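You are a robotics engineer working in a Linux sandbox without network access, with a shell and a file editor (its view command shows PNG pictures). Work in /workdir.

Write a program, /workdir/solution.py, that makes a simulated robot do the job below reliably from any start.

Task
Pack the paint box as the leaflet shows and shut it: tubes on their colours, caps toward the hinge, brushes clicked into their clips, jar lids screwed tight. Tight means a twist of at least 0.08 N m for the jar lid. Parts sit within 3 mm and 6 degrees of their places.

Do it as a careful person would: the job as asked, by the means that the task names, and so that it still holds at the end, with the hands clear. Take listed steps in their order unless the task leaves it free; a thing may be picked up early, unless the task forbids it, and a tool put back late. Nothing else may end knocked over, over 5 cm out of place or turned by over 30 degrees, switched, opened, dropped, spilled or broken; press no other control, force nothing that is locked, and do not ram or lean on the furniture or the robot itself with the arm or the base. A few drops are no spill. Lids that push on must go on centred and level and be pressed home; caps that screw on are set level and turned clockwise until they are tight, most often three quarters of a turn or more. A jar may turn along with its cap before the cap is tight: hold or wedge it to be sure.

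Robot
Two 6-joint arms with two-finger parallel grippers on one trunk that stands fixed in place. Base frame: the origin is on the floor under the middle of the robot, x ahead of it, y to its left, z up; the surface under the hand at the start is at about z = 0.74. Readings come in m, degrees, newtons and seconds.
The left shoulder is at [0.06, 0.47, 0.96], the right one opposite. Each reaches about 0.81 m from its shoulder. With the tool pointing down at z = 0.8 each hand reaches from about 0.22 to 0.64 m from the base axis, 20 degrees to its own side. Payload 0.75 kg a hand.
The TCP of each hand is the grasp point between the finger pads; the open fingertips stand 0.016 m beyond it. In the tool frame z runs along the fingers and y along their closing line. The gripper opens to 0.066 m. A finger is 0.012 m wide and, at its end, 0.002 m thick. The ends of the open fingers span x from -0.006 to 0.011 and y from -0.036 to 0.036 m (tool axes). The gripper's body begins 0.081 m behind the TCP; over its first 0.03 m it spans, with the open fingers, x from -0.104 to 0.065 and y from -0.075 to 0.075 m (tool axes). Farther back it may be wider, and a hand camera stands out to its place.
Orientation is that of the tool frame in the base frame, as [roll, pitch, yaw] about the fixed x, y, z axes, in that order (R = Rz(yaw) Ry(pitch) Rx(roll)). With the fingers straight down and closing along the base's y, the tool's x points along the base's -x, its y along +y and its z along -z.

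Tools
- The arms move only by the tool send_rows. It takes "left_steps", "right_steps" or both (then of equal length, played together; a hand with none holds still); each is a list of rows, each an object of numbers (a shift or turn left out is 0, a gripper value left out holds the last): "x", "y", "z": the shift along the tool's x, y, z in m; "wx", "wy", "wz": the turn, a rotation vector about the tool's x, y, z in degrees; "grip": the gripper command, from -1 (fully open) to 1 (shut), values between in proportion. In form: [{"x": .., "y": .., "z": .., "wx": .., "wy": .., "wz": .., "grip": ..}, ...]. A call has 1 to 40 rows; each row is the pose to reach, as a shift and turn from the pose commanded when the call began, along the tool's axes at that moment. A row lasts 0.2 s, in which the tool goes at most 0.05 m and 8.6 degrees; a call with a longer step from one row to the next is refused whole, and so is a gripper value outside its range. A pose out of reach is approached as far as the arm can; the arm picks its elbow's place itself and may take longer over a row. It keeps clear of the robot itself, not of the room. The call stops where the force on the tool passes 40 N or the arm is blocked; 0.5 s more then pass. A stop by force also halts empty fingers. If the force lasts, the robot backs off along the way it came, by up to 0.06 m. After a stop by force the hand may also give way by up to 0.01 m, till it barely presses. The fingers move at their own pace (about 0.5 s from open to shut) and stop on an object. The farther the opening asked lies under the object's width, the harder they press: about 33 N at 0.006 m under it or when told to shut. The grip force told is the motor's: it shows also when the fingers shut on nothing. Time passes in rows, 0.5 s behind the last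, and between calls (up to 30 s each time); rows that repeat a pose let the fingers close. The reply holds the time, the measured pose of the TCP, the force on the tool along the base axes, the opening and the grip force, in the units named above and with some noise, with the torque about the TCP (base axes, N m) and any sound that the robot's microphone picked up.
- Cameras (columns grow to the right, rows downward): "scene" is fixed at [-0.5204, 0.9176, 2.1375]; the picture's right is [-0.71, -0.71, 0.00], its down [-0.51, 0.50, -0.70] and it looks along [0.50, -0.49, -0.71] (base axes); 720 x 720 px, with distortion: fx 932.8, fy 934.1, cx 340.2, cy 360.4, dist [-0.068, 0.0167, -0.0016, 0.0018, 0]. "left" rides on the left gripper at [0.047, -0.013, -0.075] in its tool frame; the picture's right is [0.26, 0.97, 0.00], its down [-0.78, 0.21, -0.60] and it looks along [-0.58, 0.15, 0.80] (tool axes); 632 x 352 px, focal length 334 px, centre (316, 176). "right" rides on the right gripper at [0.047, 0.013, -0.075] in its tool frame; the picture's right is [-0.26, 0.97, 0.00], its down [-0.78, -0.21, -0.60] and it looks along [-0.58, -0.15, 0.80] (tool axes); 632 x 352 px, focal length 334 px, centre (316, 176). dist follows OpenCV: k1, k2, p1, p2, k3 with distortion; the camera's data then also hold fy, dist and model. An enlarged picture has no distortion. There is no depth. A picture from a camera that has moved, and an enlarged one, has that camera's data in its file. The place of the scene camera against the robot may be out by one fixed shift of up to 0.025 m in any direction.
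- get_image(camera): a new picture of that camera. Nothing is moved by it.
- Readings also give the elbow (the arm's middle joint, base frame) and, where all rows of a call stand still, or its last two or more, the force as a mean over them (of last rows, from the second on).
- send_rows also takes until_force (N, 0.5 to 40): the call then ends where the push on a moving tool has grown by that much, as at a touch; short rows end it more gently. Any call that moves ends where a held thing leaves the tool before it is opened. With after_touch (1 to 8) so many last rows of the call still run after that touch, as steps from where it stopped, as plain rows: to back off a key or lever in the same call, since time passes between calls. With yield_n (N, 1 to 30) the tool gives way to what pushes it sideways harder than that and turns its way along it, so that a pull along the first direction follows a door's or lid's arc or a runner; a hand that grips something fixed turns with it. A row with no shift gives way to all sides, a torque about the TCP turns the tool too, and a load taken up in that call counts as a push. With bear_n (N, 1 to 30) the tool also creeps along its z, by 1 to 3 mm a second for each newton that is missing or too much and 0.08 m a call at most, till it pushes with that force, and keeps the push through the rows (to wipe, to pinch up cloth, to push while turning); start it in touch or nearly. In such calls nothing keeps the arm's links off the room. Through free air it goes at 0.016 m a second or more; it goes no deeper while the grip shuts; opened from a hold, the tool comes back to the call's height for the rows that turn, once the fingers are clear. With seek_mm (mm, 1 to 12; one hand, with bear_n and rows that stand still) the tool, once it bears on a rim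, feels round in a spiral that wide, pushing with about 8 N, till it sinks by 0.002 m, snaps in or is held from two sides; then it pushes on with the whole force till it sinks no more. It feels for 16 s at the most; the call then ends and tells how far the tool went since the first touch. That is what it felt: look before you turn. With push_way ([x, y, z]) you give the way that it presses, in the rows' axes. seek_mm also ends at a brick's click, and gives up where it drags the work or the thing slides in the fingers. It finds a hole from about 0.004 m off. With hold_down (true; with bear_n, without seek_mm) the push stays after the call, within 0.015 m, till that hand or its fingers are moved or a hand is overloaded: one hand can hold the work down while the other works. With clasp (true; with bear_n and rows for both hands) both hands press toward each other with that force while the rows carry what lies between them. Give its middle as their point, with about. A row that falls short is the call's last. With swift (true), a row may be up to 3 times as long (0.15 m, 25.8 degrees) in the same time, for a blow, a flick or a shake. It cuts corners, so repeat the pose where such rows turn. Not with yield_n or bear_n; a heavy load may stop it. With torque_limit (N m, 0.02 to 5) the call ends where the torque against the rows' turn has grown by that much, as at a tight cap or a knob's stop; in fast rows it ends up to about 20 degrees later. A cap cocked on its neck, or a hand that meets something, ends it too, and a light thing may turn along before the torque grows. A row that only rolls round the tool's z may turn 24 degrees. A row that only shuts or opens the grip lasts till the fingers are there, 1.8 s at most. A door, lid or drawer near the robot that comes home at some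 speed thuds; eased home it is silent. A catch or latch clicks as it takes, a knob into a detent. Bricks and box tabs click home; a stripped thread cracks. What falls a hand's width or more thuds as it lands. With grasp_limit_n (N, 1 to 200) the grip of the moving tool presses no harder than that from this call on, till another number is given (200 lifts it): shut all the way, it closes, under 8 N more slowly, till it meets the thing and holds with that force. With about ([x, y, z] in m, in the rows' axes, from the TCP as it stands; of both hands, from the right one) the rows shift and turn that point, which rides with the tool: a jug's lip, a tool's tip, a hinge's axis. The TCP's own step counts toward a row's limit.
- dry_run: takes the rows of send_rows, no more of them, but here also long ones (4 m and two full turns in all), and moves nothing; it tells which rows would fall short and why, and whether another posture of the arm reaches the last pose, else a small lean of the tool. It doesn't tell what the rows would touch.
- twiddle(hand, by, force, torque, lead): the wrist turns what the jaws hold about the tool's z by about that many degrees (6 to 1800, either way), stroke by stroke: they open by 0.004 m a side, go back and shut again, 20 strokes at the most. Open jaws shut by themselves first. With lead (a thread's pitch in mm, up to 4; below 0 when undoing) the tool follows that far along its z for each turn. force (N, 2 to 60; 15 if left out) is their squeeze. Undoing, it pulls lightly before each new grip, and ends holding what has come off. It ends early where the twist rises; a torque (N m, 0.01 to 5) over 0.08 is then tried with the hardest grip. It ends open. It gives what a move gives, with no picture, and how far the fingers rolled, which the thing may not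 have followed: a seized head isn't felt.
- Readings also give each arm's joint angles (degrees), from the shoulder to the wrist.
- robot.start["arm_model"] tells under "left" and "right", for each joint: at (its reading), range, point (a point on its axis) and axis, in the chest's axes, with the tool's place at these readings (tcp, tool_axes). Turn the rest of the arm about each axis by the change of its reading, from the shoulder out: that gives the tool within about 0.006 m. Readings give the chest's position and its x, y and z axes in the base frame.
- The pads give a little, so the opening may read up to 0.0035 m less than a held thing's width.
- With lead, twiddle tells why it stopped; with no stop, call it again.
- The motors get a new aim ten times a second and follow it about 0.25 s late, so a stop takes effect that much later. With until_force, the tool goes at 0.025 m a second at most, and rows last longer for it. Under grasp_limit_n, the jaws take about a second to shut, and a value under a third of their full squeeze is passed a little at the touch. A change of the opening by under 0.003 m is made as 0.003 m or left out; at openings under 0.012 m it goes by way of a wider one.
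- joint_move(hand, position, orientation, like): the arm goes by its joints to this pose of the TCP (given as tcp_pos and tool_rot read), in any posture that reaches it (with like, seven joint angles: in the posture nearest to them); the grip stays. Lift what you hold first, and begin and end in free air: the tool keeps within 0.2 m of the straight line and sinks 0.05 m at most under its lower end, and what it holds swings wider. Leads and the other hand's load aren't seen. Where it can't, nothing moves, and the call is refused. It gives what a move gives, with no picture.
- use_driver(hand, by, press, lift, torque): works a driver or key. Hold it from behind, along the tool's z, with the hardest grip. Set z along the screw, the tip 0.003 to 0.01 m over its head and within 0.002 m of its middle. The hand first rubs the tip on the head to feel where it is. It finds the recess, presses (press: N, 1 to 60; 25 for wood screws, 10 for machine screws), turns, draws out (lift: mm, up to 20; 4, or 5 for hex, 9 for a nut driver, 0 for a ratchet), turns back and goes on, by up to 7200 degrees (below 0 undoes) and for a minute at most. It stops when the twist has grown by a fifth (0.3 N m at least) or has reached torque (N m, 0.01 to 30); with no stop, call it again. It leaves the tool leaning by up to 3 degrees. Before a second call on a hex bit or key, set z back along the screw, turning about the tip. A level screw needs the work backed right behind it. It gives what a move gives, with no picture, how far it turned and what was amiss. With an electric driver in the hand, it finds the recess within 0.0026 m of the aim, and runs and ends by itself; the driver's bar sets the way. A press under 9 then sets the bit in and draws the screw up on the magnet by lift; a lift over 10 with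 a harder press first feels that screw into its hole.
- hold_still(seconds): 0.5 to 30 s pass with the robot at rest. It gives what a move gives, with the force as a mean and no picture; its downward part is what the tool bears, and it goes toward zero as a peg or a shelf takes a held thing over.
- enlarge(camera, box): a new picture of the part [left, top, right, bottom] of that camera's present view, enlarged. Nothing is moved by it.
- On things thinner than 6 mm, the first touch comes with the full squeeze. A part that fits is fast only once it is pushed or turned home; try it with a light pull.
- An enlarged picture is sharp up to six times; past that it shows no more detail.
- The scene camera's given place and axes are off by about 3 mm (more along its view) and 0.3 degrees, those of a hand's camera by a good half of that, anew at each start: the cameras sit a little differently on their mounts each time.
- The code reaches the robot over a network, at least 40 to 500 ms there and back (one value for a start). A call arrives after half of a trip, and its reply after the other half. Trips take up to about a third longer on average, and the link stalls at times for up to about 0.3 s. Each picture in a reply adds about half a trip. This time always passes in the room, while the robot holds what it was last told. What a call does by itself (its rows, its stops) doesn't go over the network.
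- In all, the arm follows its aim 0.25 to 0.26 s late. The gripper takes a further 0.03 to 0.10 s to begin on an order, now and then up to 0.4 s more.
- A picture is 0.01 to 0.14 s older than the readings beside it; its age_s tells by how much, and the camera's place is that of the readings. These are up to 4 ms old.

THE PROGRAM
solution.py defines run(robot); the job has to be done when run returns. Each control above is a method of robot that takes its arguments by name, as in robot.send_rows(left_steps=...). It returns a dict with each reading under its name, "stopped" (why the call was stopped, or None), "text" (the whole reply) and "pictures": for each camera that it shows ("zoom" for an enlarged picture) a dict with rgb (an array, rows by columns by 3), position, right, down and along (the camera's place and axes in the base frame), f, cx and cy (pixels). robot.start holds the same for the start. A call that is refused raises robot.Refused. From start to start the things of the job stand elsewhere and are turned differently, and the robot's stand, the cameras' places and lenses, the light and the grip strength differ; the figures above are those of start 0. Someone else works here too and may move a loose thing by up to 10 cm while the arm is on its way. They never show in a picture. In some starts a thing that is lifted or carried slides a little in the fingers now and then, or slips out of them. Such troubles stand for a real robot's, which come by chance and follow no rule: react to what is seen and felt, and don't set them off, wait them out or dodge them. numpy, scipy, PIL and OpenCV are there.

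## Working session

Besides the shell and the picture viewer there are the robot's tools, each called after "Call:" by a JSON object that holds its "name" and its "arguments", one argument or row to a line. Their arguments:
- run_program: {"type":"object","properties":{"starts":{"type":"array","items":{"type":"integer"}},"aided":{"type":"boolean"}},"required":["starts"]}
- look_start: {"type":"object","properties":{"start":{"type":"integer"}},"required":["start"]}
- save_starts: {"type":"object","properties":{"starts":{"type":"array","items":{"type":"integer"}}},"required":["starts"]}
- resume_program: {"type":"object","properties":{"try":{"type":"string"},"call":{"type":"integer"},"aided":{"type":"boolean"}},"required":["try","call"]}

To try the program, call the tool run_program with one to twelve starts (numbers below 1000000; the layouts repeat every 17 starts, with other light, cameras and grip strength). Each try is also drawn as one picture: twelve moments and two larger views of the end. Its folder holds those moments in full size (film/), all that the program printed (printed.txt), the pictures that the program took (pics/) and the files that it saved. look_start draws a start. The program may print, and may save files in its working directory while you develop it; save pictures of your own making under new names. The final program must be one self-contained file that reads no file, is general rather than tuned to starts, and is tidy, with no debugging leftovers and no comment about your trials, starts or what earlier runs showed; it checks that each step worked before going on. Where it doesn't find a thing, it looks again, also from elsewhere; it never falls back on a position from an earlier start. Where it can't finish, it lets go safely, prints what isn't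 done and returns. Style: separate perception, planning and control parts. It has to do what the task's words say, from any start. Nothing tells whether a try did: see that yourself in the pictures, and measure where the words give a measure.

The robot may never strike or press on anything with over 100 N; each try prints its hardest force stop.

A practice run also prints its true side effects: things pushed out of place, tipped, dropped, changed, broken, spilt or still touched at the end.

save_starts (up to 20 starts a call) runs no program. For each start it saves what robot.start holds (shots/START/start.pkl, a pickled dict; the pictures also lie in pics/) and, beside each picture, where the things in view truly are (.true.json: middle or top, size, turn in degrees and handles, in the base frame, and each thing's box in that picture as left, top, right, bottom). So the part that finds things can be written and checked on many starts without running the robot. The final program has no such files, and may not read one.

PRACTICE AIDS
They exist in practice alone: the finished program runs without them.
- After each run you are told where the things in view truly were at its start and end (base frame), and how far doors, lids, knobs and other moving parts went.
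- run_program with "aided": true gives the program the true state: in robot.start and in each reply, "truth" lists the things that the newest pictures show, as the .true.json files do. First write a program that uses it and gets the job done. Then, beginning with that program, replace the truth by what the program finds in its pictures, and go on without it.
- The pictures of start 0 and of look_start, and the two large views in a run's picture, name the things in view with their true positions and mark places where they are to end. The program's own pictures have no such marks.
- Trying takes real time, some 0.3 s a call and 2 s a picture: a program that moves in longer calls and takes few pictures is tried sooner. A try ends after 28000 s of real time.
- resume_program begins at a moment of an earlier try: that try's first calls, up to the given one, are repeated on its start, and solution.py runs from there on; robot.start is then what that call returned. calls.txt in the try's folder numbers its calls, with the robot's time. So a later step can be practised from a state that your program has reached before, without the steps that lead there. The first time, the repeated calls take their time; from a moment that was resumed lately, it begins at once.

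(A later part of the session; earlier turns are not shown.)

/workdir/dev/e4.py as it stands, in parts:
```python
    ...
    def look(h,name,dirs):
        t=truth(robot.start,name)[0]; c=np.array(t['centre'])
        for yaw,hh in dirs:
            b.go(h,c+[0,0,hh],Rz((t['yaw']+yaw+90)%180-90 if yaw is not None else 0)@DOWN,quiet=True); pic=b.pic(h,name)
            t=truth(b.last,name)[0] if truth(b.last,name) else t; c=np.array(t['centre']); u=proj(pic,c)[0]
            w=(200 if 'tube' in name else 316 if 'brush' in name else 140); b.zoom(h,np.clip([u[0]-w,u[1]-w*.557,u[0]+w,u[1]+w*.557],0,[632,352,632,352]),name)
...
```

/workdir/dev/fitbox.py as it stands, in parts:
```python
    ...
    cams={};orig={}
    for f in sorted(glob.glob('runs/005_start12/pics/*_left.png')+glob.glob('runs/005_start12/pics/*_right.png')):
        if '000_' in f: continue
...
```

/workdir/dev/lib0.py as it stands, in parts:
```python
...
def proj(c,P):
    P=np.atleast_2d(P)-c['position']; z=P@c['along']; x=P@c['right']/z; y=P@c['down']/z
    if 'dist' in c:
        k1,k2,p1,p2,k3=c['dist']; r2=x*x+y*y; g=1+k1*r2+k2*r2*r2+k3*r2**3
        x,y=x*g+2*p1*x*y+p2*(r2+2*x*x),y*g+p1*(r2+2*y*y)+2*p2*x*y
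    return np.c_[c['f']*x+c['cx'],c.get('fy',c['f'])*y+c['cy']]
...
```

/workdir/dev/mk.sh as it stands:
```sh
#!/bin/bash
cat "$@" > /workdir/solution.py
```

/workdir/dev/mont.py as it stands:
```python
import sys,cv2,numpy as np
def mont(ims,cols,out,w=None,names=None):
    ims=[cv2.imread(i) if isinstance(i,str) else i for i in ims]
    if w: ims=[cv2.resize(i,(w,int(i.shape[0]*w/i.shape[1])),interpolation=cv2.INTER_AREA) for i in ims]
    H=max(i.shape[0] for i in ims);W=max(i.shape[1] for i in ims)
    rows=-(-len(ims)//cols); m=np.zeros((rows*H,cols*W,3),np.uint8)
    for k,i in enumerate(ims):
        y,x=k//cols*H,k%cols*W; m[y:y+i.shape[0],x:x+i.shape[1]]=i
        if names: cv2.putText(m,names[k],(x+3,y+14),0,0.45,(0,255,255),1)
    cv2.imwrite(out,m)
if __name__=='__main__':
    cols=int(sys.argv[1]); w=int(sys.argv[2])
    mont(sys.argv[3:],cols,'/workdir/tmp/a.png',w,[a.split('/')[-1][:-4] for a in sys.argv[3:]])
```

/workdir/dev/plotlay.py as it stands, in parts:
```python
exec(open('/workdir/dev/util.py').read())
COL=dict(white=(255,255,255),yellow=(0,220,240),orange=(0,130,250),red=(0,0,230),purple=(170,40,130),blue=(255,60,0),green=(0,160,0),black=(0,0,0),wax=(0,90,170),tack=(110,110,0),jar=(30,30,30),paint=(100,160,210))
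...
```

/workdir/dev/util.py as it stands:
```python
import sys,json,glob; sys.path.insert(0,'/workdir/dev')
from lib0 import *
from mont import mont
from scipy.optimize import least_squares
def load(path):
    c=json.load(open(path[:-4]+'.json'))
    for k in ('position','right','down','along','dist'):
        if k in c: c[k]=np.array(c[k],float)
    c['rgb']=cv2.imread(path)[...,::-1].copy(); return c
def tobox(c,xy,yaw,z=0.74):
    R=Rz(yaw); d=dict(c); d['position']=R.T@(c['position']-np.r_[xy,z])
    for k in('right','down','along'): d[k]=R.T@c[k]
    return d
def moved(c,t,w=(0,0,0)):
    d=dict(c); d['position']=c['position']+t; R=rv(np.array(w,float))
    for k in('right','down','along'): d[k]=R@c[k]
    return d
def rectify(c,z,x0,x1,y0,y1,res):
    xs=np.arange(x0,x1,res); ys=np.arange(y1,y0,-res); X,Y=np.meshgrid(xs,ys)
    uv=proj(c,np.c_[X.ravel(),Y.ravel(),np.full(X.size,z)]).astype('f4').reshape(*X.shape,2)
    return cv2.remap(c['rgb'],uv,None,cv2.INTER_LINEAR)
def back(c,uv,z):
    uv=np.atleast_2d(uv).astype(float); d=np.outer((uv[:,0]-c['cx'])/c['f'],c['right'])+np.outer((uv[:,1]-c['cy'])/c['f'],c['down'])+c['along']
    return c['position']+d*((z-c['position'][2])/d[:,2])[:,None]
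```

```bash
mkdir -p /workdir/src; cd /workdir; cat > src/00_geometry.py <<'E'
"""Packs the paint box as its leaflet shows and shuts it.

Lengths are in millimetres and angles in degrees; a pose is a 4 x 4 matrix in the base frame.
The file has five parts: geometry and shapes, perception, planning, control, and the job.
"""
import itertools
import math
from dataclasses import dataclass, field

import cv2
import numpy as np
from scipy import ndimage
from scipy.spatial import ConvexHull
from scipy.spatial.transform import Rotation

# ======================================================================================
# Geometry
# ======================================================================================

X, Y, Z = np.eye(3)
DOWN = np.diag([-1.0, 1.0, -1.0])
TABLE = 740.0
SIDES = ("left", "right")


class Trouble(Exception):
    """A step did not work; it may be tried anew after a fresh look."""


def turn(vector):
    """The rotation matrix of a rotation vector."""
    return cv2.Rodrigues(np.radians(np.asarray(vector, float)))[0]


def turn_of(rotation):
    """The rotation vector of a rotation matrix."""
    return Rotation.from_matrix(rotation[:3, :3]).as_rotvec(degrees=True)


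def pose(place=(0, 0, 0), rotation=None):
    result = np.eye(4)
    result[:3, 3] = place
    if rotation is not None:
        result[:3, :3] = rotation
    return result


def level_pose(x, y, z, yaw):
    return pose((x, y, z), turn(Z * yaw))


def yaw_of(frame):
    return math.degrees(math.atan2(frame[1, 0] - frame[0, 1], frame[0, 0] + frame[1, 1]))


def inverse(frame):
    return pose(-frame[:3, :3].T @ frame[:3, 3], frame[:3, :3].T)


def apply(frame, points):
    return np.asarray(points, float) @ frame[:3, :3].T + frame[:3, 3]


def shifted(frame, shift):
    return pose(frame[:3, 3] + shift, frame[:3, :3])


def motion(six):
    """The pose of a shift and a rotation vector."""
    return pose(six[:3], turn(six[3:]))


def six_of(frame):
    return np.r_[frame[:3, 3], turn_of(frame)]


def between(start, end, share):
    return start @ motion(six_of(inverse(start) @ end) * share)


def gap(first, second):
    """Distance and angle between two poses."""
    six = six_of(inverse(first) @ second)
    return norm(six[:3]), norm(six[3:])


def norm(vectors):
    return np.linalg.norm(vectors, axis=-1)


def unit(vectors):
    return vectors / np.maximum(norm(vectors), 1e-12)[..., None]


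def wrap(angle, period=360.0):
    return (angle + period / 2) % period - period / 2


def angle_between(first, second):
    return math.degrees(math.acos(np.clip(unit(first) @ unit(second), -1, 1)))


SHOULDER = {"left": np.array([60.0, 470.0, 960.0]), "right": np.array([60.0, -470.0, 960.0])}
UPPER_ARM = np.array([60.0, 0.0, 300.0])
FOREARM = 300.0
HAND_LENGTH = 200.0
JOINT_LOW = np.array([-170.0, -60.0, 22.0, -75.0, 14.0, -168.0])
JOINT_HIGH = np.array([170.0, 65.0, 165.0, 75.0, 121.0, 168.0])


def arm_frames(side, joints):
    """Elbow, wrist and tool pose at joints (swing, shoulder, elbow, roll, pitch, spin)."""
    upper = turn(Z * joints[0]) @ turn(Y * joints[1])
    fore = upper @ turn(Y * joints[2])
    hand = fore @ turn(Z * joints[3]) @ turn(Y * joints[4]) @ turn(Z * joints[5])
    elbow = SHOULDER[side] + upper @ UPPER_ARM
    wrist = elbow + fore[:, 2] * FOREARM
    return elbow, wrist, pose(wrist + hand[:, 2] * HAND_LENGTH, hand)


def tool_at(side, joints):
    return arm_frames(side, joints)[2]


def joints_at(side, tool):
    """The elbow-up joints for a tool pose; the arm is stretched if the pose is too far."""
    wrist = tool[:3, 3] - tool[:3, 2] * HAND_LENGTH - SHOULDER[side]
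    upper, offset = norm(UPPER_ARM), math.atan2(UPPER_ARM[0], UPPER_ARM[2])
    cosine = (wrist @ wrist - upper ** 2 - FOREARM ** 2) / (2 * upper * FOREARM)
    bend = math.acos(min(1.0, max(-1.0, cosine)))
    lean = math.atan2(math.hypot(wrist[0], wrist[1]), wrist[2])
    lean -= math.atan2(FOREARM * math.sin(bend), upper + FOREARM * math.cos(bend))
    arm = np.degrees([math.atan2(wrist[1], wrist[0]), lean - offset, bend + offset])
    hand = (turn(Z * arm[0]) @ turn(Y * (arm[1] + arm[2]))).T @ tool[:3, :3]
    return np.r_[arm, np.degrees([math.atan2(hand[1, 2], hand[0, 2]),
                                  math.acos(min(1.0, max(-1.0, hand[2, 2]))),
                                  math.atan2(hand[2, 1], -hand[2, 0])])]


def joint_room(joints):
    """Degrees left to the nearest limit of the working range; negative outside it."""
    return min((joints - JOINT_LOW).min(), (JOINT_HIGH - joints).min())

E
cat > dev/x_arm.py <<'E'
import pickle
np.set_printoptions(precision=2, suppress=True, linewidth=170)
class Link:
    def __init__(s,robot): s.robot=robot; s.last=robot.start; s.n=0; s.log=[]; s.lags=[]
    def call(s,name,tag=None,**k):
        r=getattr(s.robot,name)(**k); s.n+=1
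        if 'left_tcp_pos' in r: s.last=r
        if 'truth' in r: s.truth=r['truth']
        s.log.append(dict(n=s.n,name=name,tag=tag,args=k,state={a:b for a,b in s.last.items() if a not in('pictures','truth')},truth=r.get('truth') if r.get('pictures') else None))
        s.notes=[l for l in r['text'].split('\n') if not l.startswith(('left_','right_','chest','time','left j','right j'))]
        if s.notes and not r.get('pictures'): print('   !',s.n,name,r['stopped'],s.notes)
        return r
    def pic(s,c,tag=None): return s.call('get_image',tag=tag,camera=c)
    def save(s): pickle.dump((s.log,s.lags),open('log.pkl','wb'))
    def find(s,name,near=None,cam='scene'):
        if cam: s.pic(cam)
        ts=[t for t in s.truth if t['name']==name]
        if near is not None: ts.sort(key=lambda t:norm(np.array(t['centre'])*1e3-near))
        t=ts[0]; T=level_pose(*np.array(t['centre'])*1e3,t['yaw']); s.t=t
        return T@pose((0,10.7,-18)) if name=='paint box' else T
class Arm:
    def __init__(s,link,side):
        s.link=link; s.side=side; s.sense=np.ones(6)
        s.lag={1:np.array([.17,.4,.6,.25,-.35,.3]),-1:np.array([-.17,-1.8,0,-.25,-1.05,-.3])}
        s.aim=tool_at(side,s.q+(s.lag[1]+s.lag[-1])/2)
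    def rd(s,k): return s.link.last[s.side+'_'+k]
    @property
    def T(s): return pose(np.array(s.rd('tcp_pos'))*1e3,Rotation.from_euler('xyz',s.rd('tool_rot'),degrees=True).as_matrix())
    @property
    def q(s): return joints_at(s.side,s.T)
    def lagnow(s): return np.where(s.sense>0,s.lag[1],s.lag[-1])
    def sync(s,T=None):
        s.aim=s.T if T is None else T
        s.link.call('joint_move',hand=s.side,position=list(s.aim[:3,3]/1e3),orientation=list(Rotation.from_matrix(s.aim[:3,:3]).as_euler('xyz',degrees=True)))
    def rows(s,aims,grip=None,**k):
        for i in range(0,len(aims),40):
            rows=[]
            for A in aims[i:i+40]:
                v=six_of(inverse(s.aim)@A); row=dict(zip(('x','y','z','wx','wy','wz'),map(float,np.r_[v[:3]/1e3,v[3:]])))
                if grip is not None: row['grip']=float(np.clip(1-grip/33,-1,1))
                rows.append(row)
            r=s.link.call('send_rows',**{s.side+'_steps':rows},**k); s.aim=A
            if r['stopped'] or 'out of reach' in r['text']: s.guess(); break
        return r
    def guess(s): s.aim=tool_at(s.side,s.q+s.lagnow())
    def follow(s,path,grip=None,step=40,learn=True,hold=1,**k):
        q=s.q; cmd=joints_at(s.side,s.aim); aims=[]; run=np.zeros(6); last=s.aim
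        for t in path:
            d=t-q; mv=np.abs(d)>.06; new=np.where(mv,np.sign(d),s.sense); run=np.where(new==s.sense,run,0)+np.abs(d)*mv; s.sense=new
            nxt=np.where(mv,t+s.lagnow(),cmd); q=np.where(mv,t,q); A=tool_at(s.side,nxt); dd,da=gap(last,A)
            n=max(1,math.ceil(max(dd/step,da/7,np.abs(nxt-cmd).max()/8)))
            aims+=[tool_at(s.side,cmd+(nxt-cmd)*i/n) for i in range(1,n+1)]; cmd=nxt; last=A
        r=s.rows(aims+[aims[-1]]*hold,grip,**k)
        if learn and not r['stopped']:
            lag=cmd-s.q; s.link.lags.append((s.side,s.q,s.sense.copy(),run,lag,step))
            for j in range(6):
                if run[j]>.5: s.lag[int(s.sense[j])][j]=lag[j]
        return r
    def joint(s,T,**k): return s.follow([joints_at(s.side,T)],**k)
    def line(s,T,step=20,**k):
        A=s.T; dd,da=gap(A,T); n=max(1,math.ceil(max(dd/step*1.3,da/5)))
        assert joint_room(joints_at(s.side,T))>-4,joints_at(s.side,T)
        return s.follow([joints_at(s.side,between(A,T,i/n)) for i in range(1,n+1)],step=max(step,25),**k)
    def fine(s,T,n=3,tol=.7,**k):
        errs=[]
        for i in range(n+1):
            errs.append((s.T[:3,3]-T[:3,3]).round(1).tolist())
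            if gap(s.T,T)[0]<tol or i==n: break
            s.line(T,**k)
        print('   fine',s.link.n,errs)
    def grip(s,w,**k): return s.rows([s.aim]*2,w,**k)
    def say(s,msg,T=None): print(s.link.n,msg,'p',s.T[:3,3] if T is None else s.T[:3,3]-T[:3,3],'F',s.rd('contact_force'),'T',s.rd('wrist_torque'),'w',s.rd('grip_width'),s.rd('finger_force'))
def best(side,Ts): return max(Ts,key=lambda T:min(joint_room(joints_at(side,T)),20)-abs(joints_at(side,T)[5])*.01)
def rel(B,T): v=six_of(inverse(B)@T); return v.round(1)
E
cat > dev/x1.py <<'E'
def carry_to(a,name,goal,hand,up,cam):
    """bring held part above goal using truth"""
    L=a.link; T=shifted(goal@inverse(hand),Z*up)
    a.joint(shifted(T,Z*30)); a.line(T); a.fine(T)
    for i in range(2):
        P=L.find(name,goal[:3,3],cam); e=goal[:3,3]+Z*up-P[:3,3]; dy=wrap(yaw_of(goal)-yaw_of(P),90)
        print('   over',e,dy,L.t['tilt'])
        if norm(e)<1 and abs(dy)<1: break
        T=pose(a.T[:3,3]+e,turn(Z*dy)@a.T[:3,:3]); a.fine(T)
    return shifted(a.T,-Z*up)
def pick(a,name,G,width,force,near=None):
    L=a.link
    P=L.find(name,near); T=shifted(P@G,Z*60); a.joint(shifted(T,Z*40),grip=width); a.line(T)
    P=L.find(name,P[:3,3],a.side); T=P@G; a.line(shifted(T,Z*25)); a.fine(shifted(T,Z*25)); L.pic(a.side,'pre')
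    P2=L.find(name,P[:3,3],None)
    if gap(P,P2)[0]>2: a.line(shifted(T,Z*80)); return pick(a,name,G,width,force,P2[:3,3])
    a.line(T,step=8); a.say('down',T); a.grip(0,grasp_limit_n=force); a.say('shut',T); P2=L.find(name,P[:3,3],a.side); print('   moved',rel(P,P2),L.t['tilt'])
    a.line(shifted(T,Z*70)); a.say('up'); P2=L.find(name,a.T[:3,3],a.side); print('   held',rel(a.T@inverse(G),P2),L.t['tilt'])
def run(robot):
    L=Link(robot); A={s:Arm(L,s) for s in SIDES}
    try:
        for s,k in(('left',1),('right',-1)): A[s].sync(); A[s].joint(pose((280,k*400,950),DOWN))
        a=A['left']
        for k,col,roll,force in((0,'white',14,8),(1,'yellow',0,8),(3,'red',0,200),(4,'purple',0,4)):
            name=col+' paint tube'; P=L.find(name); B=L.find('paint box',cam=None); goal=B@pose((-125+33*k,-50.6,17.8))
            Gs=[pose((0,8,0),turn(Y*roll)@turn(Z*y)@DOWN)@pose((0,0,-13)) for y in(90,-90)]
            G=max(Gs,key=lambda G:min(joint_room(joints_at('left',P@G)),joint_room(joints_at('left',goal@G))))
            print('==',name,joints_at('left',P@G),joints_at('left',goal@G))
            pick(a,name,G,40,force); B=L.find('paint box',cam=None); goal=B@pose((-125+33*k,-50.6,17.8))
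            T=carry_to(a,name,goal,inverse(G),30,'left')
            a.line(shifted(T,Z*8),step=8); a.say('8 over',T); a.line(shifted(T,-Z*2),step=4,learn=False); a.say('set',T); print('   in',rel(goal,L.find(name,cam='left')),L.t['tilt'])
            a.grip(24); a.say('open',T); a.line(shifted(T,Z*12),step=5); a.say('12 up',T); a.line(shifted(T,Z*70)); print('   end',rel(goal,L.find(name,cam='left')),L.t['tilt'],rel(B,L.find('paint box',cam=None)))
    finally: L.save()
E
dev/mk.sh src/00_geometry.py dev/x_arm.py dev/x1.py; python3 -c "import solution"
```

```text
(no output)
```

Call:
{"name": "run_program", "arguments": {
  "starts": [12],
  "aided": true
}}

```text
start 12: the program crashed; ended at 55 s after 48 calls; force stops 7, the hardest at 58 N; side effects: none; picture: runs/012_start12/film.png
truly, at the start (base frame, m): paint box middle [0.365, 0.074, 0.758], turned -88.0 degrees; white paint tube middle [0.475, 0.276, 0.749], turned 85.0 degrees; yellow paint tube middle [0.418, 0.38, 0.749], turned 34.0 degrees; orange paint tube middle [0.67, 0.205, 0.749], turned 138.0 degrees; red paint tube middle [0.273, 0.345, 0.749], turned 79.0 degrees; purple paint tube middle [0.316, 0.284, 0.749], turned 91.0 degrees; blue paint tube middle [0.37, 0.542, 0.749], turned 99.0 degrees; green paint tube middle [0.27, 0.489, 0.749], turned 177.0 degrees; wax jar middle [0.538, -0.27, 0.758], turned -81.0 degrees; wax jar middle [0.32, -0.278, 0.758], turned -111.0 degrees; tack tin middle [0.412, -0.335, 0.759], turned 166.0 degrees; red paint brush middle [0.397, -0.199, 0.756], turned 9.0 degrees; blue paint brush middle [0.386, -0.133, 0.756], turned 9.0 degrees; black paint brush middle [0.392, -0.166, 0.757], turned 9.0 degrees; jar lid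 middle [0.285, -0.334, 0.745], turned 3.0 degrees; jar lid middle [0.241, -0.255, 0.745], turned 28.0 degrees
truly, at the end (base frame, m): paint box middle [0.348, 0.039, 0.758], turned -84.0 degrees; white paint tube middle [0.32, 0.219, 0.749], turned 87.0 degrees; yellow paint tube middle [0.418, 0.38, 0.749], turned 34.0 degrees; orange paint tube middle [0.67, 0.205, 0.749], turned 138.0 degrees; red paint tube middle [0.273, 0.345, 0.749], turned 79.0 degrees; purple paint tube middle [0.316, 0.284, 0.749], turned 91.0 degrees; blue paint tube middle [0.37, 0.542, 0.749], turned 99.0 degrees; green paint tube middle [0.27, 0.489, 0.749], turned 177.0 degrees; wax jar middle [0.538, -0.27, 0.758], turned -81.0 degrees; wax jar middle [0.32, -0.278, 0.758], turned -111.0 degrees; tack tin middle [0.412, -0.335, 0.759], turned 166.0 degrees; red paint brush middle [0.397, -0.199, 0.756], turned 9.0 degrees; black paint brush middle [0.392, -0.166, 0.757], turned 9.0 degrees; jar lid middle [0.285, -0.334, 0.745], turned 3.0 degrees; jar lid middle [0.241, -0.255, 0.745], turned 28.0 degrees; paint box lid middle [0.359, 0.04, 0.794], turned to -0.0 degrees (shut 0.0, open 105.0)
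truly, parts that move: paint box lid turns from 0 (shut) to 105 (open) degrees: -0 at the start, -0 to -0 on the way, -0 at the end
e measured one']
39 8 over p [-0.4  0.1 30.1] F [-2.7, 3.7, 1.4] T [-0.21, -0.2, -0.09] w 0.0189 8.4
   ! 40 send_rows stopped in row 9 (left hand): the force on the tool passed its limit at 49 N (the readings are from after the stop); the commanded pose is now the measured one ['stops so far: 7, the hardest at 58 N', 'stopped in row 9 (left hand): the force on the tool passed its limit at 49 N (the readings are from after the stop); the commanded pose is now the measured one']
40 set p [ 0.  -0.1 30. ] F [-2.4, 2.2, 4.6] T [-0.22, -0.2, -0.06] w 0.0189 7.6
   in [ 2.5 -0.8 41.2  0.   0.  -6. ] 49
   ! 42 send_rows None ['stops so far: 7, the hardest at 58 N']
42 open p [-0.1  0.5 30.8] F [-2.9, 2.0, 1.6] T [-0.01, -0.07, -0.07] w 0.0237 0.1
   ! 43 send_rows None ['stops so far: 7, the hardest at 58 N']
43 12 up p [ 1.7 -2.9 29.9] F [-7.8, 11.8, 24.8] T [0.21, 0.17, -0.08] w 0.0219 0.1
   ! 44 send_rows None ['stops so far: 7, the hardest at 58 N']
   end [-21.5  -0.   -8.8   0.    0.  175. ] 150 [ 33.6 -18.2   0.    0.    0.    4. ]
== yellow paint tube [ -13.27   25.95  117.66    0.     36.39 -137.27] [-54.27  32.01 102.9    0.    45.09 -60.27]
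Traceback (most recent call last):
  File "solution.py", line 246, in run
    pick(a,name,G,40,force); B=L.find('paint box',cam=None); goal=B@pose((-125+33*k,-50.6,17.8))
    ~~~~^^^^^^^^^^^^^^^^^^^
  File "solution.py", line 230, in pick
    P=L.find(name,near); T=shifted(P@G,Z*60); a.joint(shifted(T,Z*40),grip=width); a.line(T)
                                              ~~~~~~~^^^^^^^^^^^^^^^^^^^^^^^^^^^^
  File "solution.py", line 202, in joint
    def joint(s,T,**k): return s.follow([joints_at(s.side,T)],**k)
                               ~~~~~~~~^^^^^^^^^^^^^^^^^^^^^^^^^^^
  File "solution.py", line 196, in follow
    r=s.rows(aims+[aims[-1]]*hold,grip,**k)
  File "solution.py", line 185, in rows
    r=s.link.call('send_rows',**{s.side+'_steps':rows},**k); s.aim=A
  File "solution.py", line 149, in call
    r=getattr(s.robot,name)(**k); s.n+=1
Refused: row 1 steps farther than a row can; nothing moved
```

```bash
cd /workdir; cut -c1-220 runs/012_start12/printed.txt | grep -v "stops so far: [0-9], the hardest at 58 N'\]$" | head -50
```

```text
== white paint tube [-19.03  35.73  99.46 -20.07  43.14   0.49] [-50.11  32.79 103.06  10.36  55.72 121.18]
   fine 10 [[-0.0, -0.1, -0.0]]
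   fine 19 [[-1.7, 2.6, -1.1], [-0.3, 1.3, -1.1], [0.1, 0.2, -0.5]]
21 down p [ 0.3  -0.66  1.19] F [-1.7, 0.9, 2.8] T [0.05, 0.23, -0.06] w 0.0399 0.1
22 shut p [ 0.   -1.36 -0.91] F [0.2, 2.2, 5.8] T [-0.02, 0.27, -0.12] w 0.0207 8.6
   moved [-1.  0.  1.  0.  0.  1.] 0
24 up p [510.9 333.1 828.6] F [1.6, -1.2, -5.5] T [-0.04, -0.22, 0.07] w 0.0207 8.5
   held [ 0.8  0.9  2.  -0.3 -0.1  0.9] 1
   ! 26 send_rows None ['heard: thud']
   ! 27 send_rows stopped in row 5 (left hand): the force on the tool passed its limit at 45 N (the readings are from after the stop); the commanded pose is now the measured one ['stops so far: 1, the hardest at 45 N', '
   ! 28 send_rows None ['stops so far: 1, the hardest at 45 N']
   ! 29 send_rows stopped in row 3 (left hand): the force on the tool passed its limit at 57 N (the readings are from after the stop); the commanded pose is now the measured one ['stops so far: 2, the hardest at 57 N', '
   ! 30 send_rows None ['stops so far: 2, the hardest at 57 N']
   fine 30 [[1.3, -3.2, 19.0], [1.7, -3.6, 18.6], [1.2, -3.9, 18.9], [1.5, -3.9, 18.6]]
   over [ -4.24   2.53 -14.2 ] 18.0 44
   ! 32 send_rows stopped in row 5 (left hand): the force on the tool passed its limit at 58 N (the readings are from after the stop); the commanded pose is now the measured one ['stops so far: 3, the hardest at 58 N', '
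   ! 34 send_rows stopped in row 2 (left hand): the force on the tool passed its limit at 40 N (the readings are from after the stop); the commanded pose is now the measured one ['stops so far: 4, the hardest at 58 N', '
   fine 34 [[4.2, -2.5, 14.2], [1.9, -1.3, 14.3], [1.7, -1.1, 14.0], [1.4, -1.0, 14.1]]
   over [ -0.24   1.53 -14.2 ] 4.0 45
   ! 37 send_rows stopped in row 2 (left hand): the force on the tool passed its limit at 46 N (the readings are from after the stop); the commanded pose is now the measured one ['stops so far: 5, the hardest at 58 N', '
   fine 38 [[0.2, -1.5, 14.2], [0.0, -1.4, 13.9], [-0.2, -1.4, 14.0], [0.1, -1.5, 13.9]]
   ! 39 send_rows stopped in row 4 (left hand): the force on the tool passed its limit at 57 N (the readings are from after the stop); the commanded pose is now the measured one ['stops so far: 6, the hardest at 58 N', '
39 8 over p [-0.4  0.1 30.1] F [-2.7, 3.7, 1.4] T [-0.21, -0.2, -0.09] w 0.0189 8.4
   ! 40 send_rows stopped in row 9 (left hand): the force on the tool passed its limit at 49 N (the readings are from after the stop); the commanded pose is now the measured one ['stops so far: 7, the hardest at 58 N', '
40 set p [ 0.  -0.1 30. ] F [-2.4, 2.2, 4.6] T [-0.22, -0.2, -0.06] w 0.0189 7.6
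   in [ 2.5 -0.8 41.2  0.   0.  -6. ] 49
42 open p [-0.1  0.5 30.8] F [-2.9, 2.0, 1.6] T [-0.01, -0.07, -0.07] w 0.0237 0.1
43 12 up p [ 1.7 -2.9 29.9] F [-7.8, 11.8, 24.8] T [0.21, 0.17, -0.08] w 0.0219 0.1
   end [-21.5  -0.   -8.8   0.    0.  175. ] 150 [ 33.6 -18.2   0.    0.    0.    4. ]
== yellow paint tube [ -13.27   25.95  117.66    0.     36.39 -137.27] [-54.27  32.01 102.9    0.    45.09 -60.27]
Traceback (most recent call last):
  File "solution.py", line 246, in run
    pick(a,name,G,40,force); B=L.find('paint box',cam=None); goal=B@pose((-125+33*k,-50.6,17.8))
    ~~~~^^^^^^^^^^^^^^^^^^^
  File "solution.py", line 230, in pick
    P=L.find(name,near); T=shifted(P@G,Z*60); a.joint(shifted(T,Z*40),grip=width); a.line(T)
                                              ~~~~~~~^^^^^^^^^^^^^^^^^^^^^^^^^^^^
  File "solution.py", line 202, in joint
    def joint(s,T,**k): return s.follow([joints_at(s.side,T)],**k)
                               ~~~~~~~~^^^^^^^^^^^^^^^^^^^^^^^^^^^
  File "solution.py", line 196, in follow
    r=s.rows(aims+[aims[-1]]*hold,grip,**k)
  File "solution.py", line 185, in rows
    r=s.link.call('send_rows',**{s.side+'_steps':rows},**k); s.aim=A
  File "solution.py", line 149, in call
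    r=getattr(s.robot,name)(**k); s.n+=1
```

View /workdir/runs/012_start12/film.png

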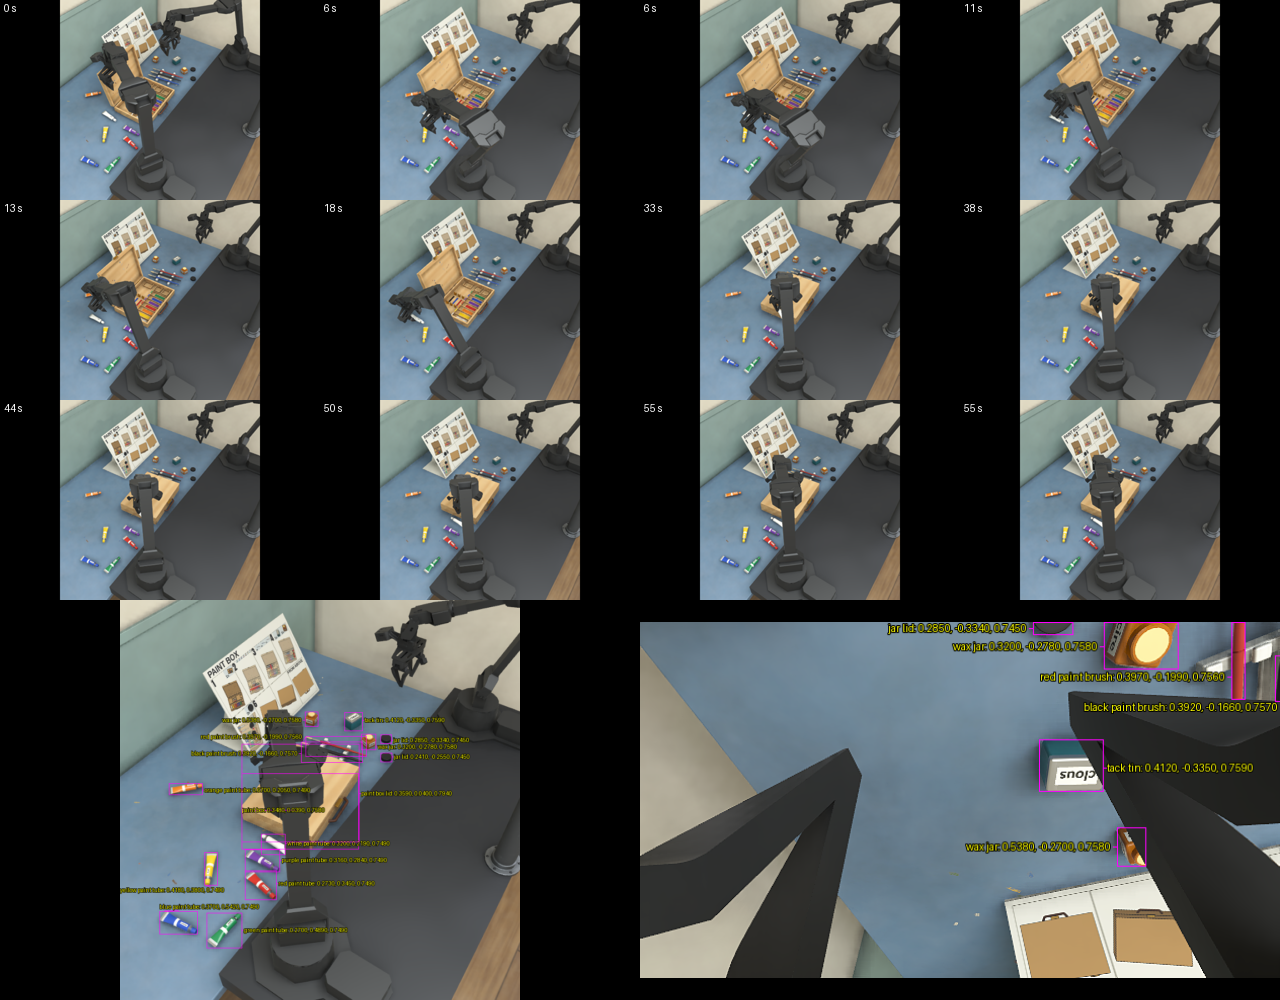

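```bash
cd /workdir
ls runs/005_start12/pics/*.png | tr '\n' ' ' | sed 's#runs/005_start12/pics/##g'; python3 dev/mont.py 5 380 $(ls runs/005_start12/pics/*.png | grep -v 000_ | head -40)
```

```text
000_left.png 000_right.png 000_scene.png 005_left.png 007_left.png 008_zoom.png 009_zoom.png 011_left.png 012_zoom.png 013_zoom.png 016_left.png 018_left.png 020_left.png 021_zoom.png 022_zoom.png 025_left.png 026_zoom.png 027_zoom.png 029_left.png 030_zoom.png 031_zoom.png 033_left.png 034_zoom.png 035_zoom.png 038_left.png 040_left.png 041_zoom.png 042_zoom.png 045_left.png 047_left.png 049_left.png 052_left.png 057_right.png 059_right.png 060_zoom.png 061_zoom.png 063_right.png 065_zoom.png 066_zoom.png 068_right.png 069_zoom.png 070_zoom.png 072_right.png 075_right.png 076_zoom.png 077_zoom.png 079_right.png 080_zoom.png 081_zoom.png 083_right.png 086_right.png 089_right.png 091_right.png 093_right.png 094_zoom.png 095_zoom.png 098_right.png 
```

View /workdir/tmp/a.png

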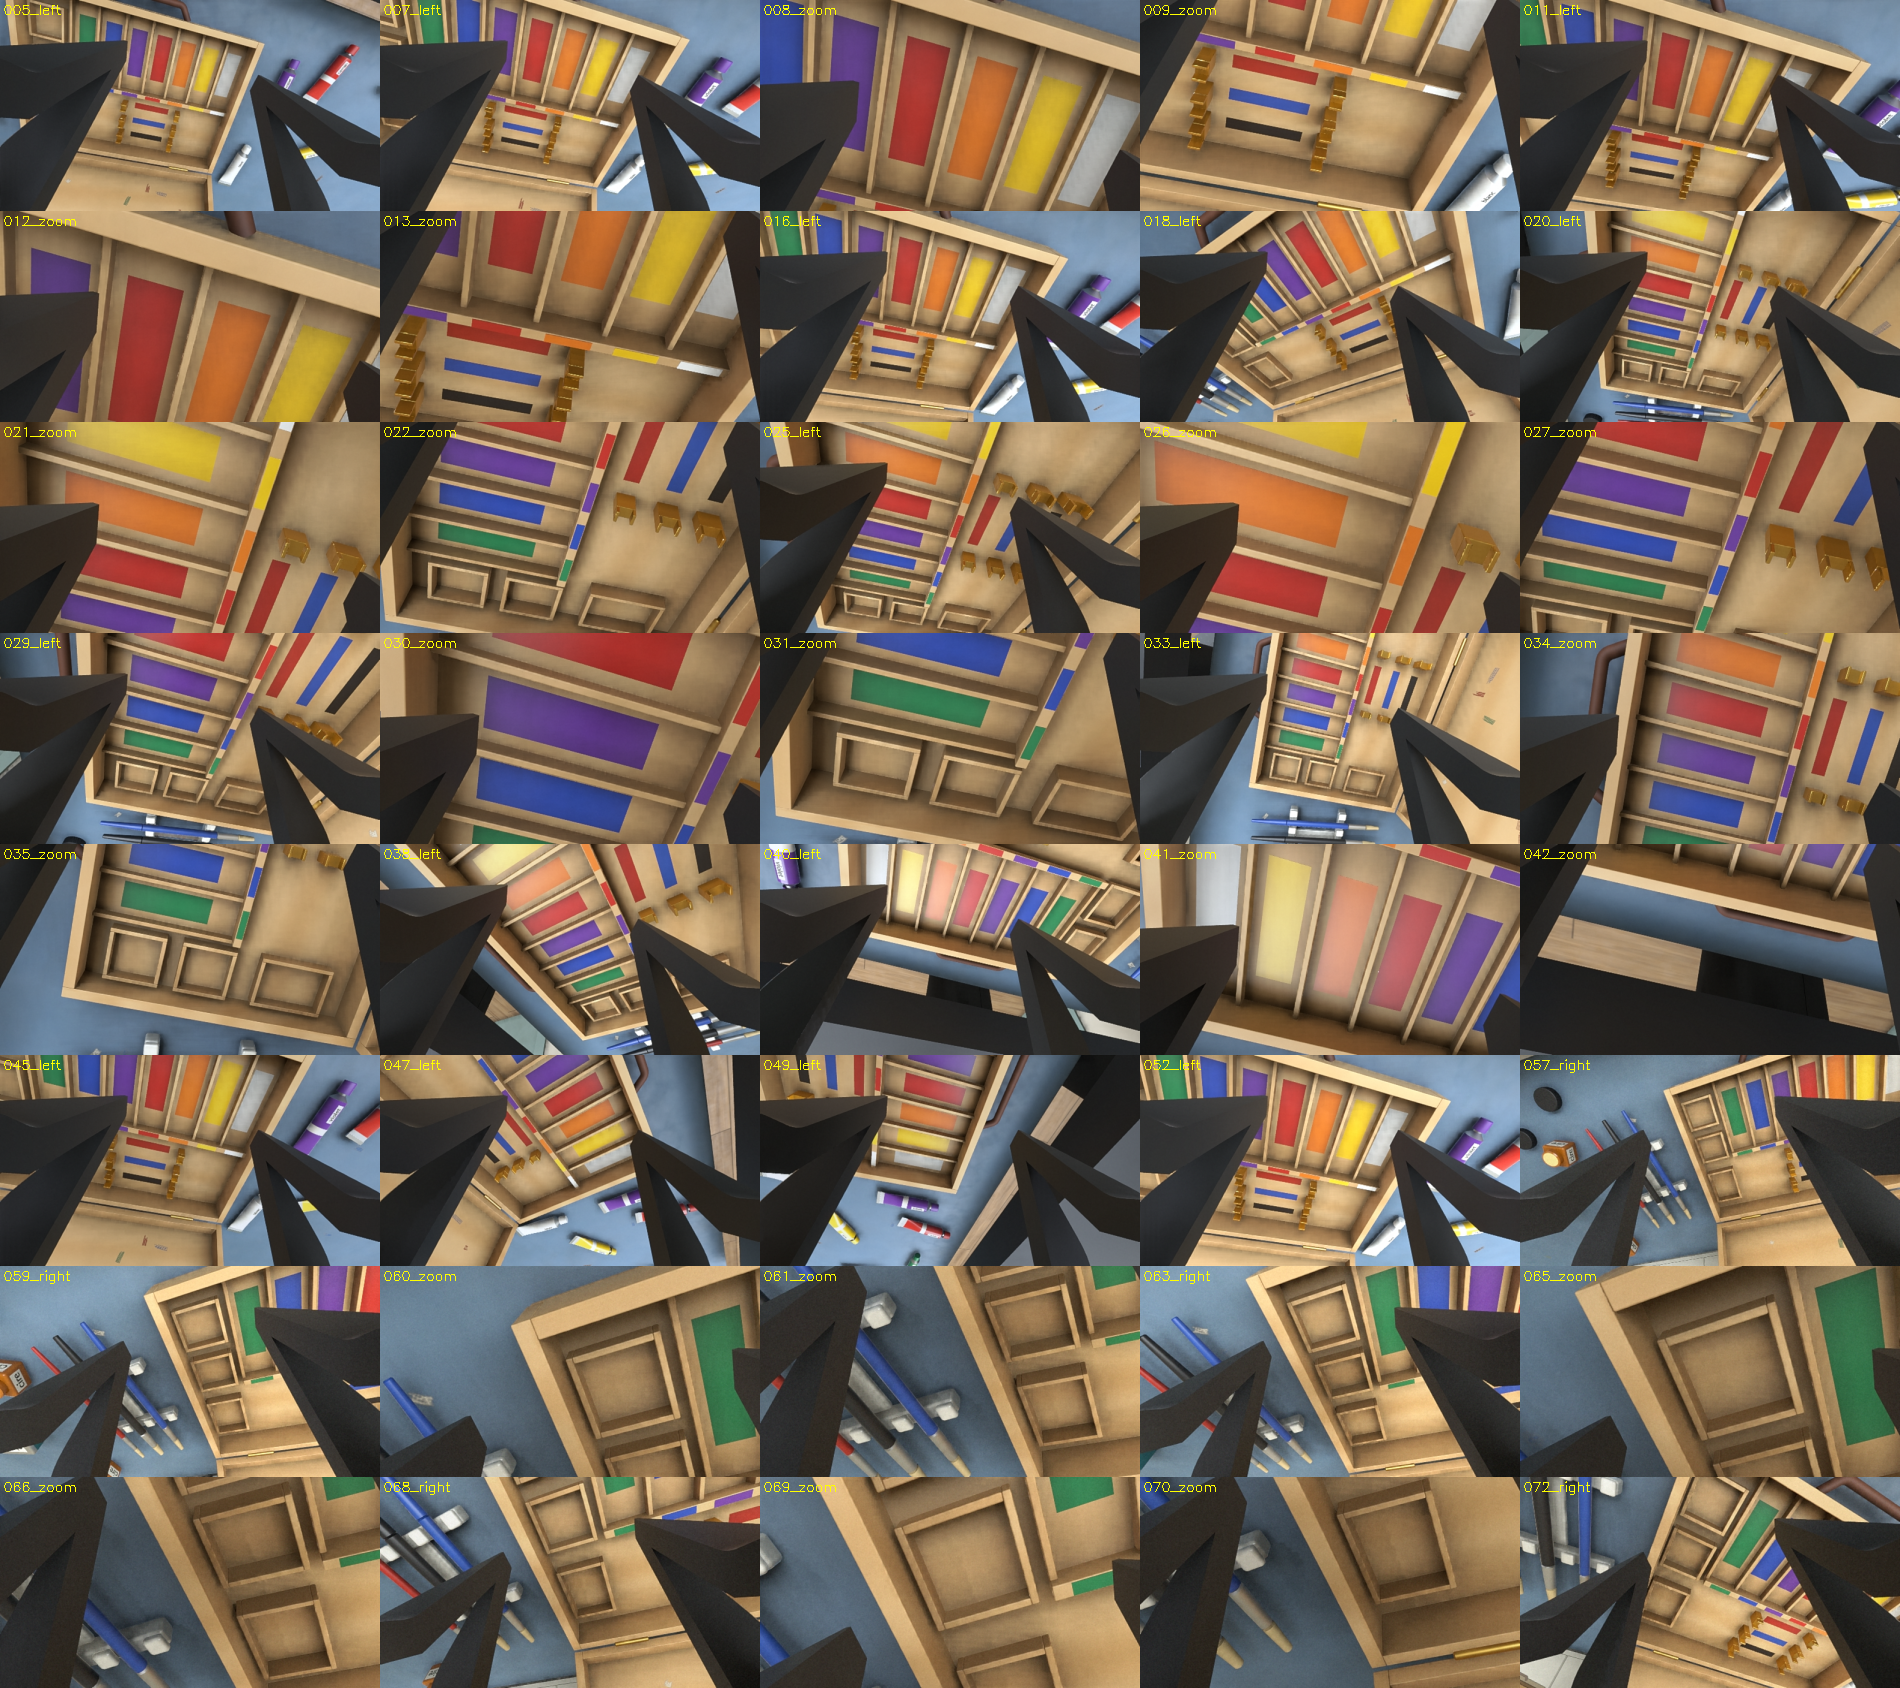

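```bash
cd /workdir; cat > dev/meas.py <<'E'
exec(open('/workdir/dev/util.py').read())
PP,CAMS=pickle.load(open('/workdir/tmp/boxfit.pkl','rb'))
def cam(n,parent=None):
    f=glob.glob(f'runs/005_start12/pics/{n:03d}_*.png')[0]; c=load(f)
    p=CAMS[glob.glob(f'runs/005_start12/pics/{(parent or n):03d}_*.png')[0]]
    for k in('position','right','down','along'):
        if parent is None or k=='position': c[k]=p[k]
    if parent:
        p0=load(glob.glob(f'runs/005_start12/pics/{parent:03d}_*.png')[0]); M=np.array([p[k] for k in('right','down','along')]).T@np.array([p0[k] for k in('right','down','along')])
        for k in('right','down','along'): c[k]=M@c[k]
    return c
def plane(c,o,u,v,ur,vr,res,tick=5,lab=''):
    us=np.arange(*ur,res); vs=np.arange(vr[1],vr[0],-res); U,V=np.meshgrid(us,vs)
    P=(np.array(o)+U.reshape(-1,1)*np.array(u)+V.reshape(-1,1)*np.array(v))/1e3
    im=cv2.remap(c['rgb'][...,::-1].copy(),proj(c,P).astype('f4').reshape(*U.shape,2),None,cv2.INTER_CUBIC)
    for a in range(math.ceil(ur[0]/tick)*tick,int(ur[1]),tick):
        for b in range(math.ceil(vr[0]/tick)*tick,int(vr[1]),tick): cv2.circle(im,(int((a-ur[0])/res),int((vr[1]-b)/res)),1,(255,255,0),-1)
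        if a%(2*tick)==0: cv2.putText(im,str(a),(int((a-ur[0])/res)-8,im.shape[0]-4),0,.4,(255,255,255),1)
    for b in range(math.ceil(vr[0]/tick)*tick,int(vr[1]),tick):
        if b%(2*tick)==0: cv2.putText(im,str(b),(2,int((vr[1]-b)/res)+4),0,.4,(255,255,255),1)
    cv2.putText(im,lab,(30,14),0,.5,(0,255,0),1); return im
E
python3 - <<'E'
exec(open('/workdir/dev/meas.py').read())
ims=[plane(cam(27,25),(7,0,0),(0,1,0),(0,0,1),(10,95),(0,45),.1,lab='x=7 from 27'),plane(cam(22,20),(7,0,0),(0,1,0),(0,0,1),(10,95),(0,45),.1,lab='x=7 from 22'),
plane(cam(26,25),(0,0,28),(0,1,0),(1,0,0),(10,95),(-90,-45),.1,lab='z=28 from 26'),plane(cam(21,20),(0,0,28),(0,1,0),(1,0,0),(10,95),(-90,-45),.1,lab='z=28 from 21'),
plane(cam(9,7),(0,0,28),(0,1,0),(1,0,0),(10,95),(-10,35),.1,lab='z=28 from 9'),plane(cam(27,25),(0,0,28),(0,1,0),(1,0,0),(10,95),(-10,35),.1,lab='z=28 from 27')]
mont(ims,2,'tmp/a.png')
E
```

```text
(no output)
```

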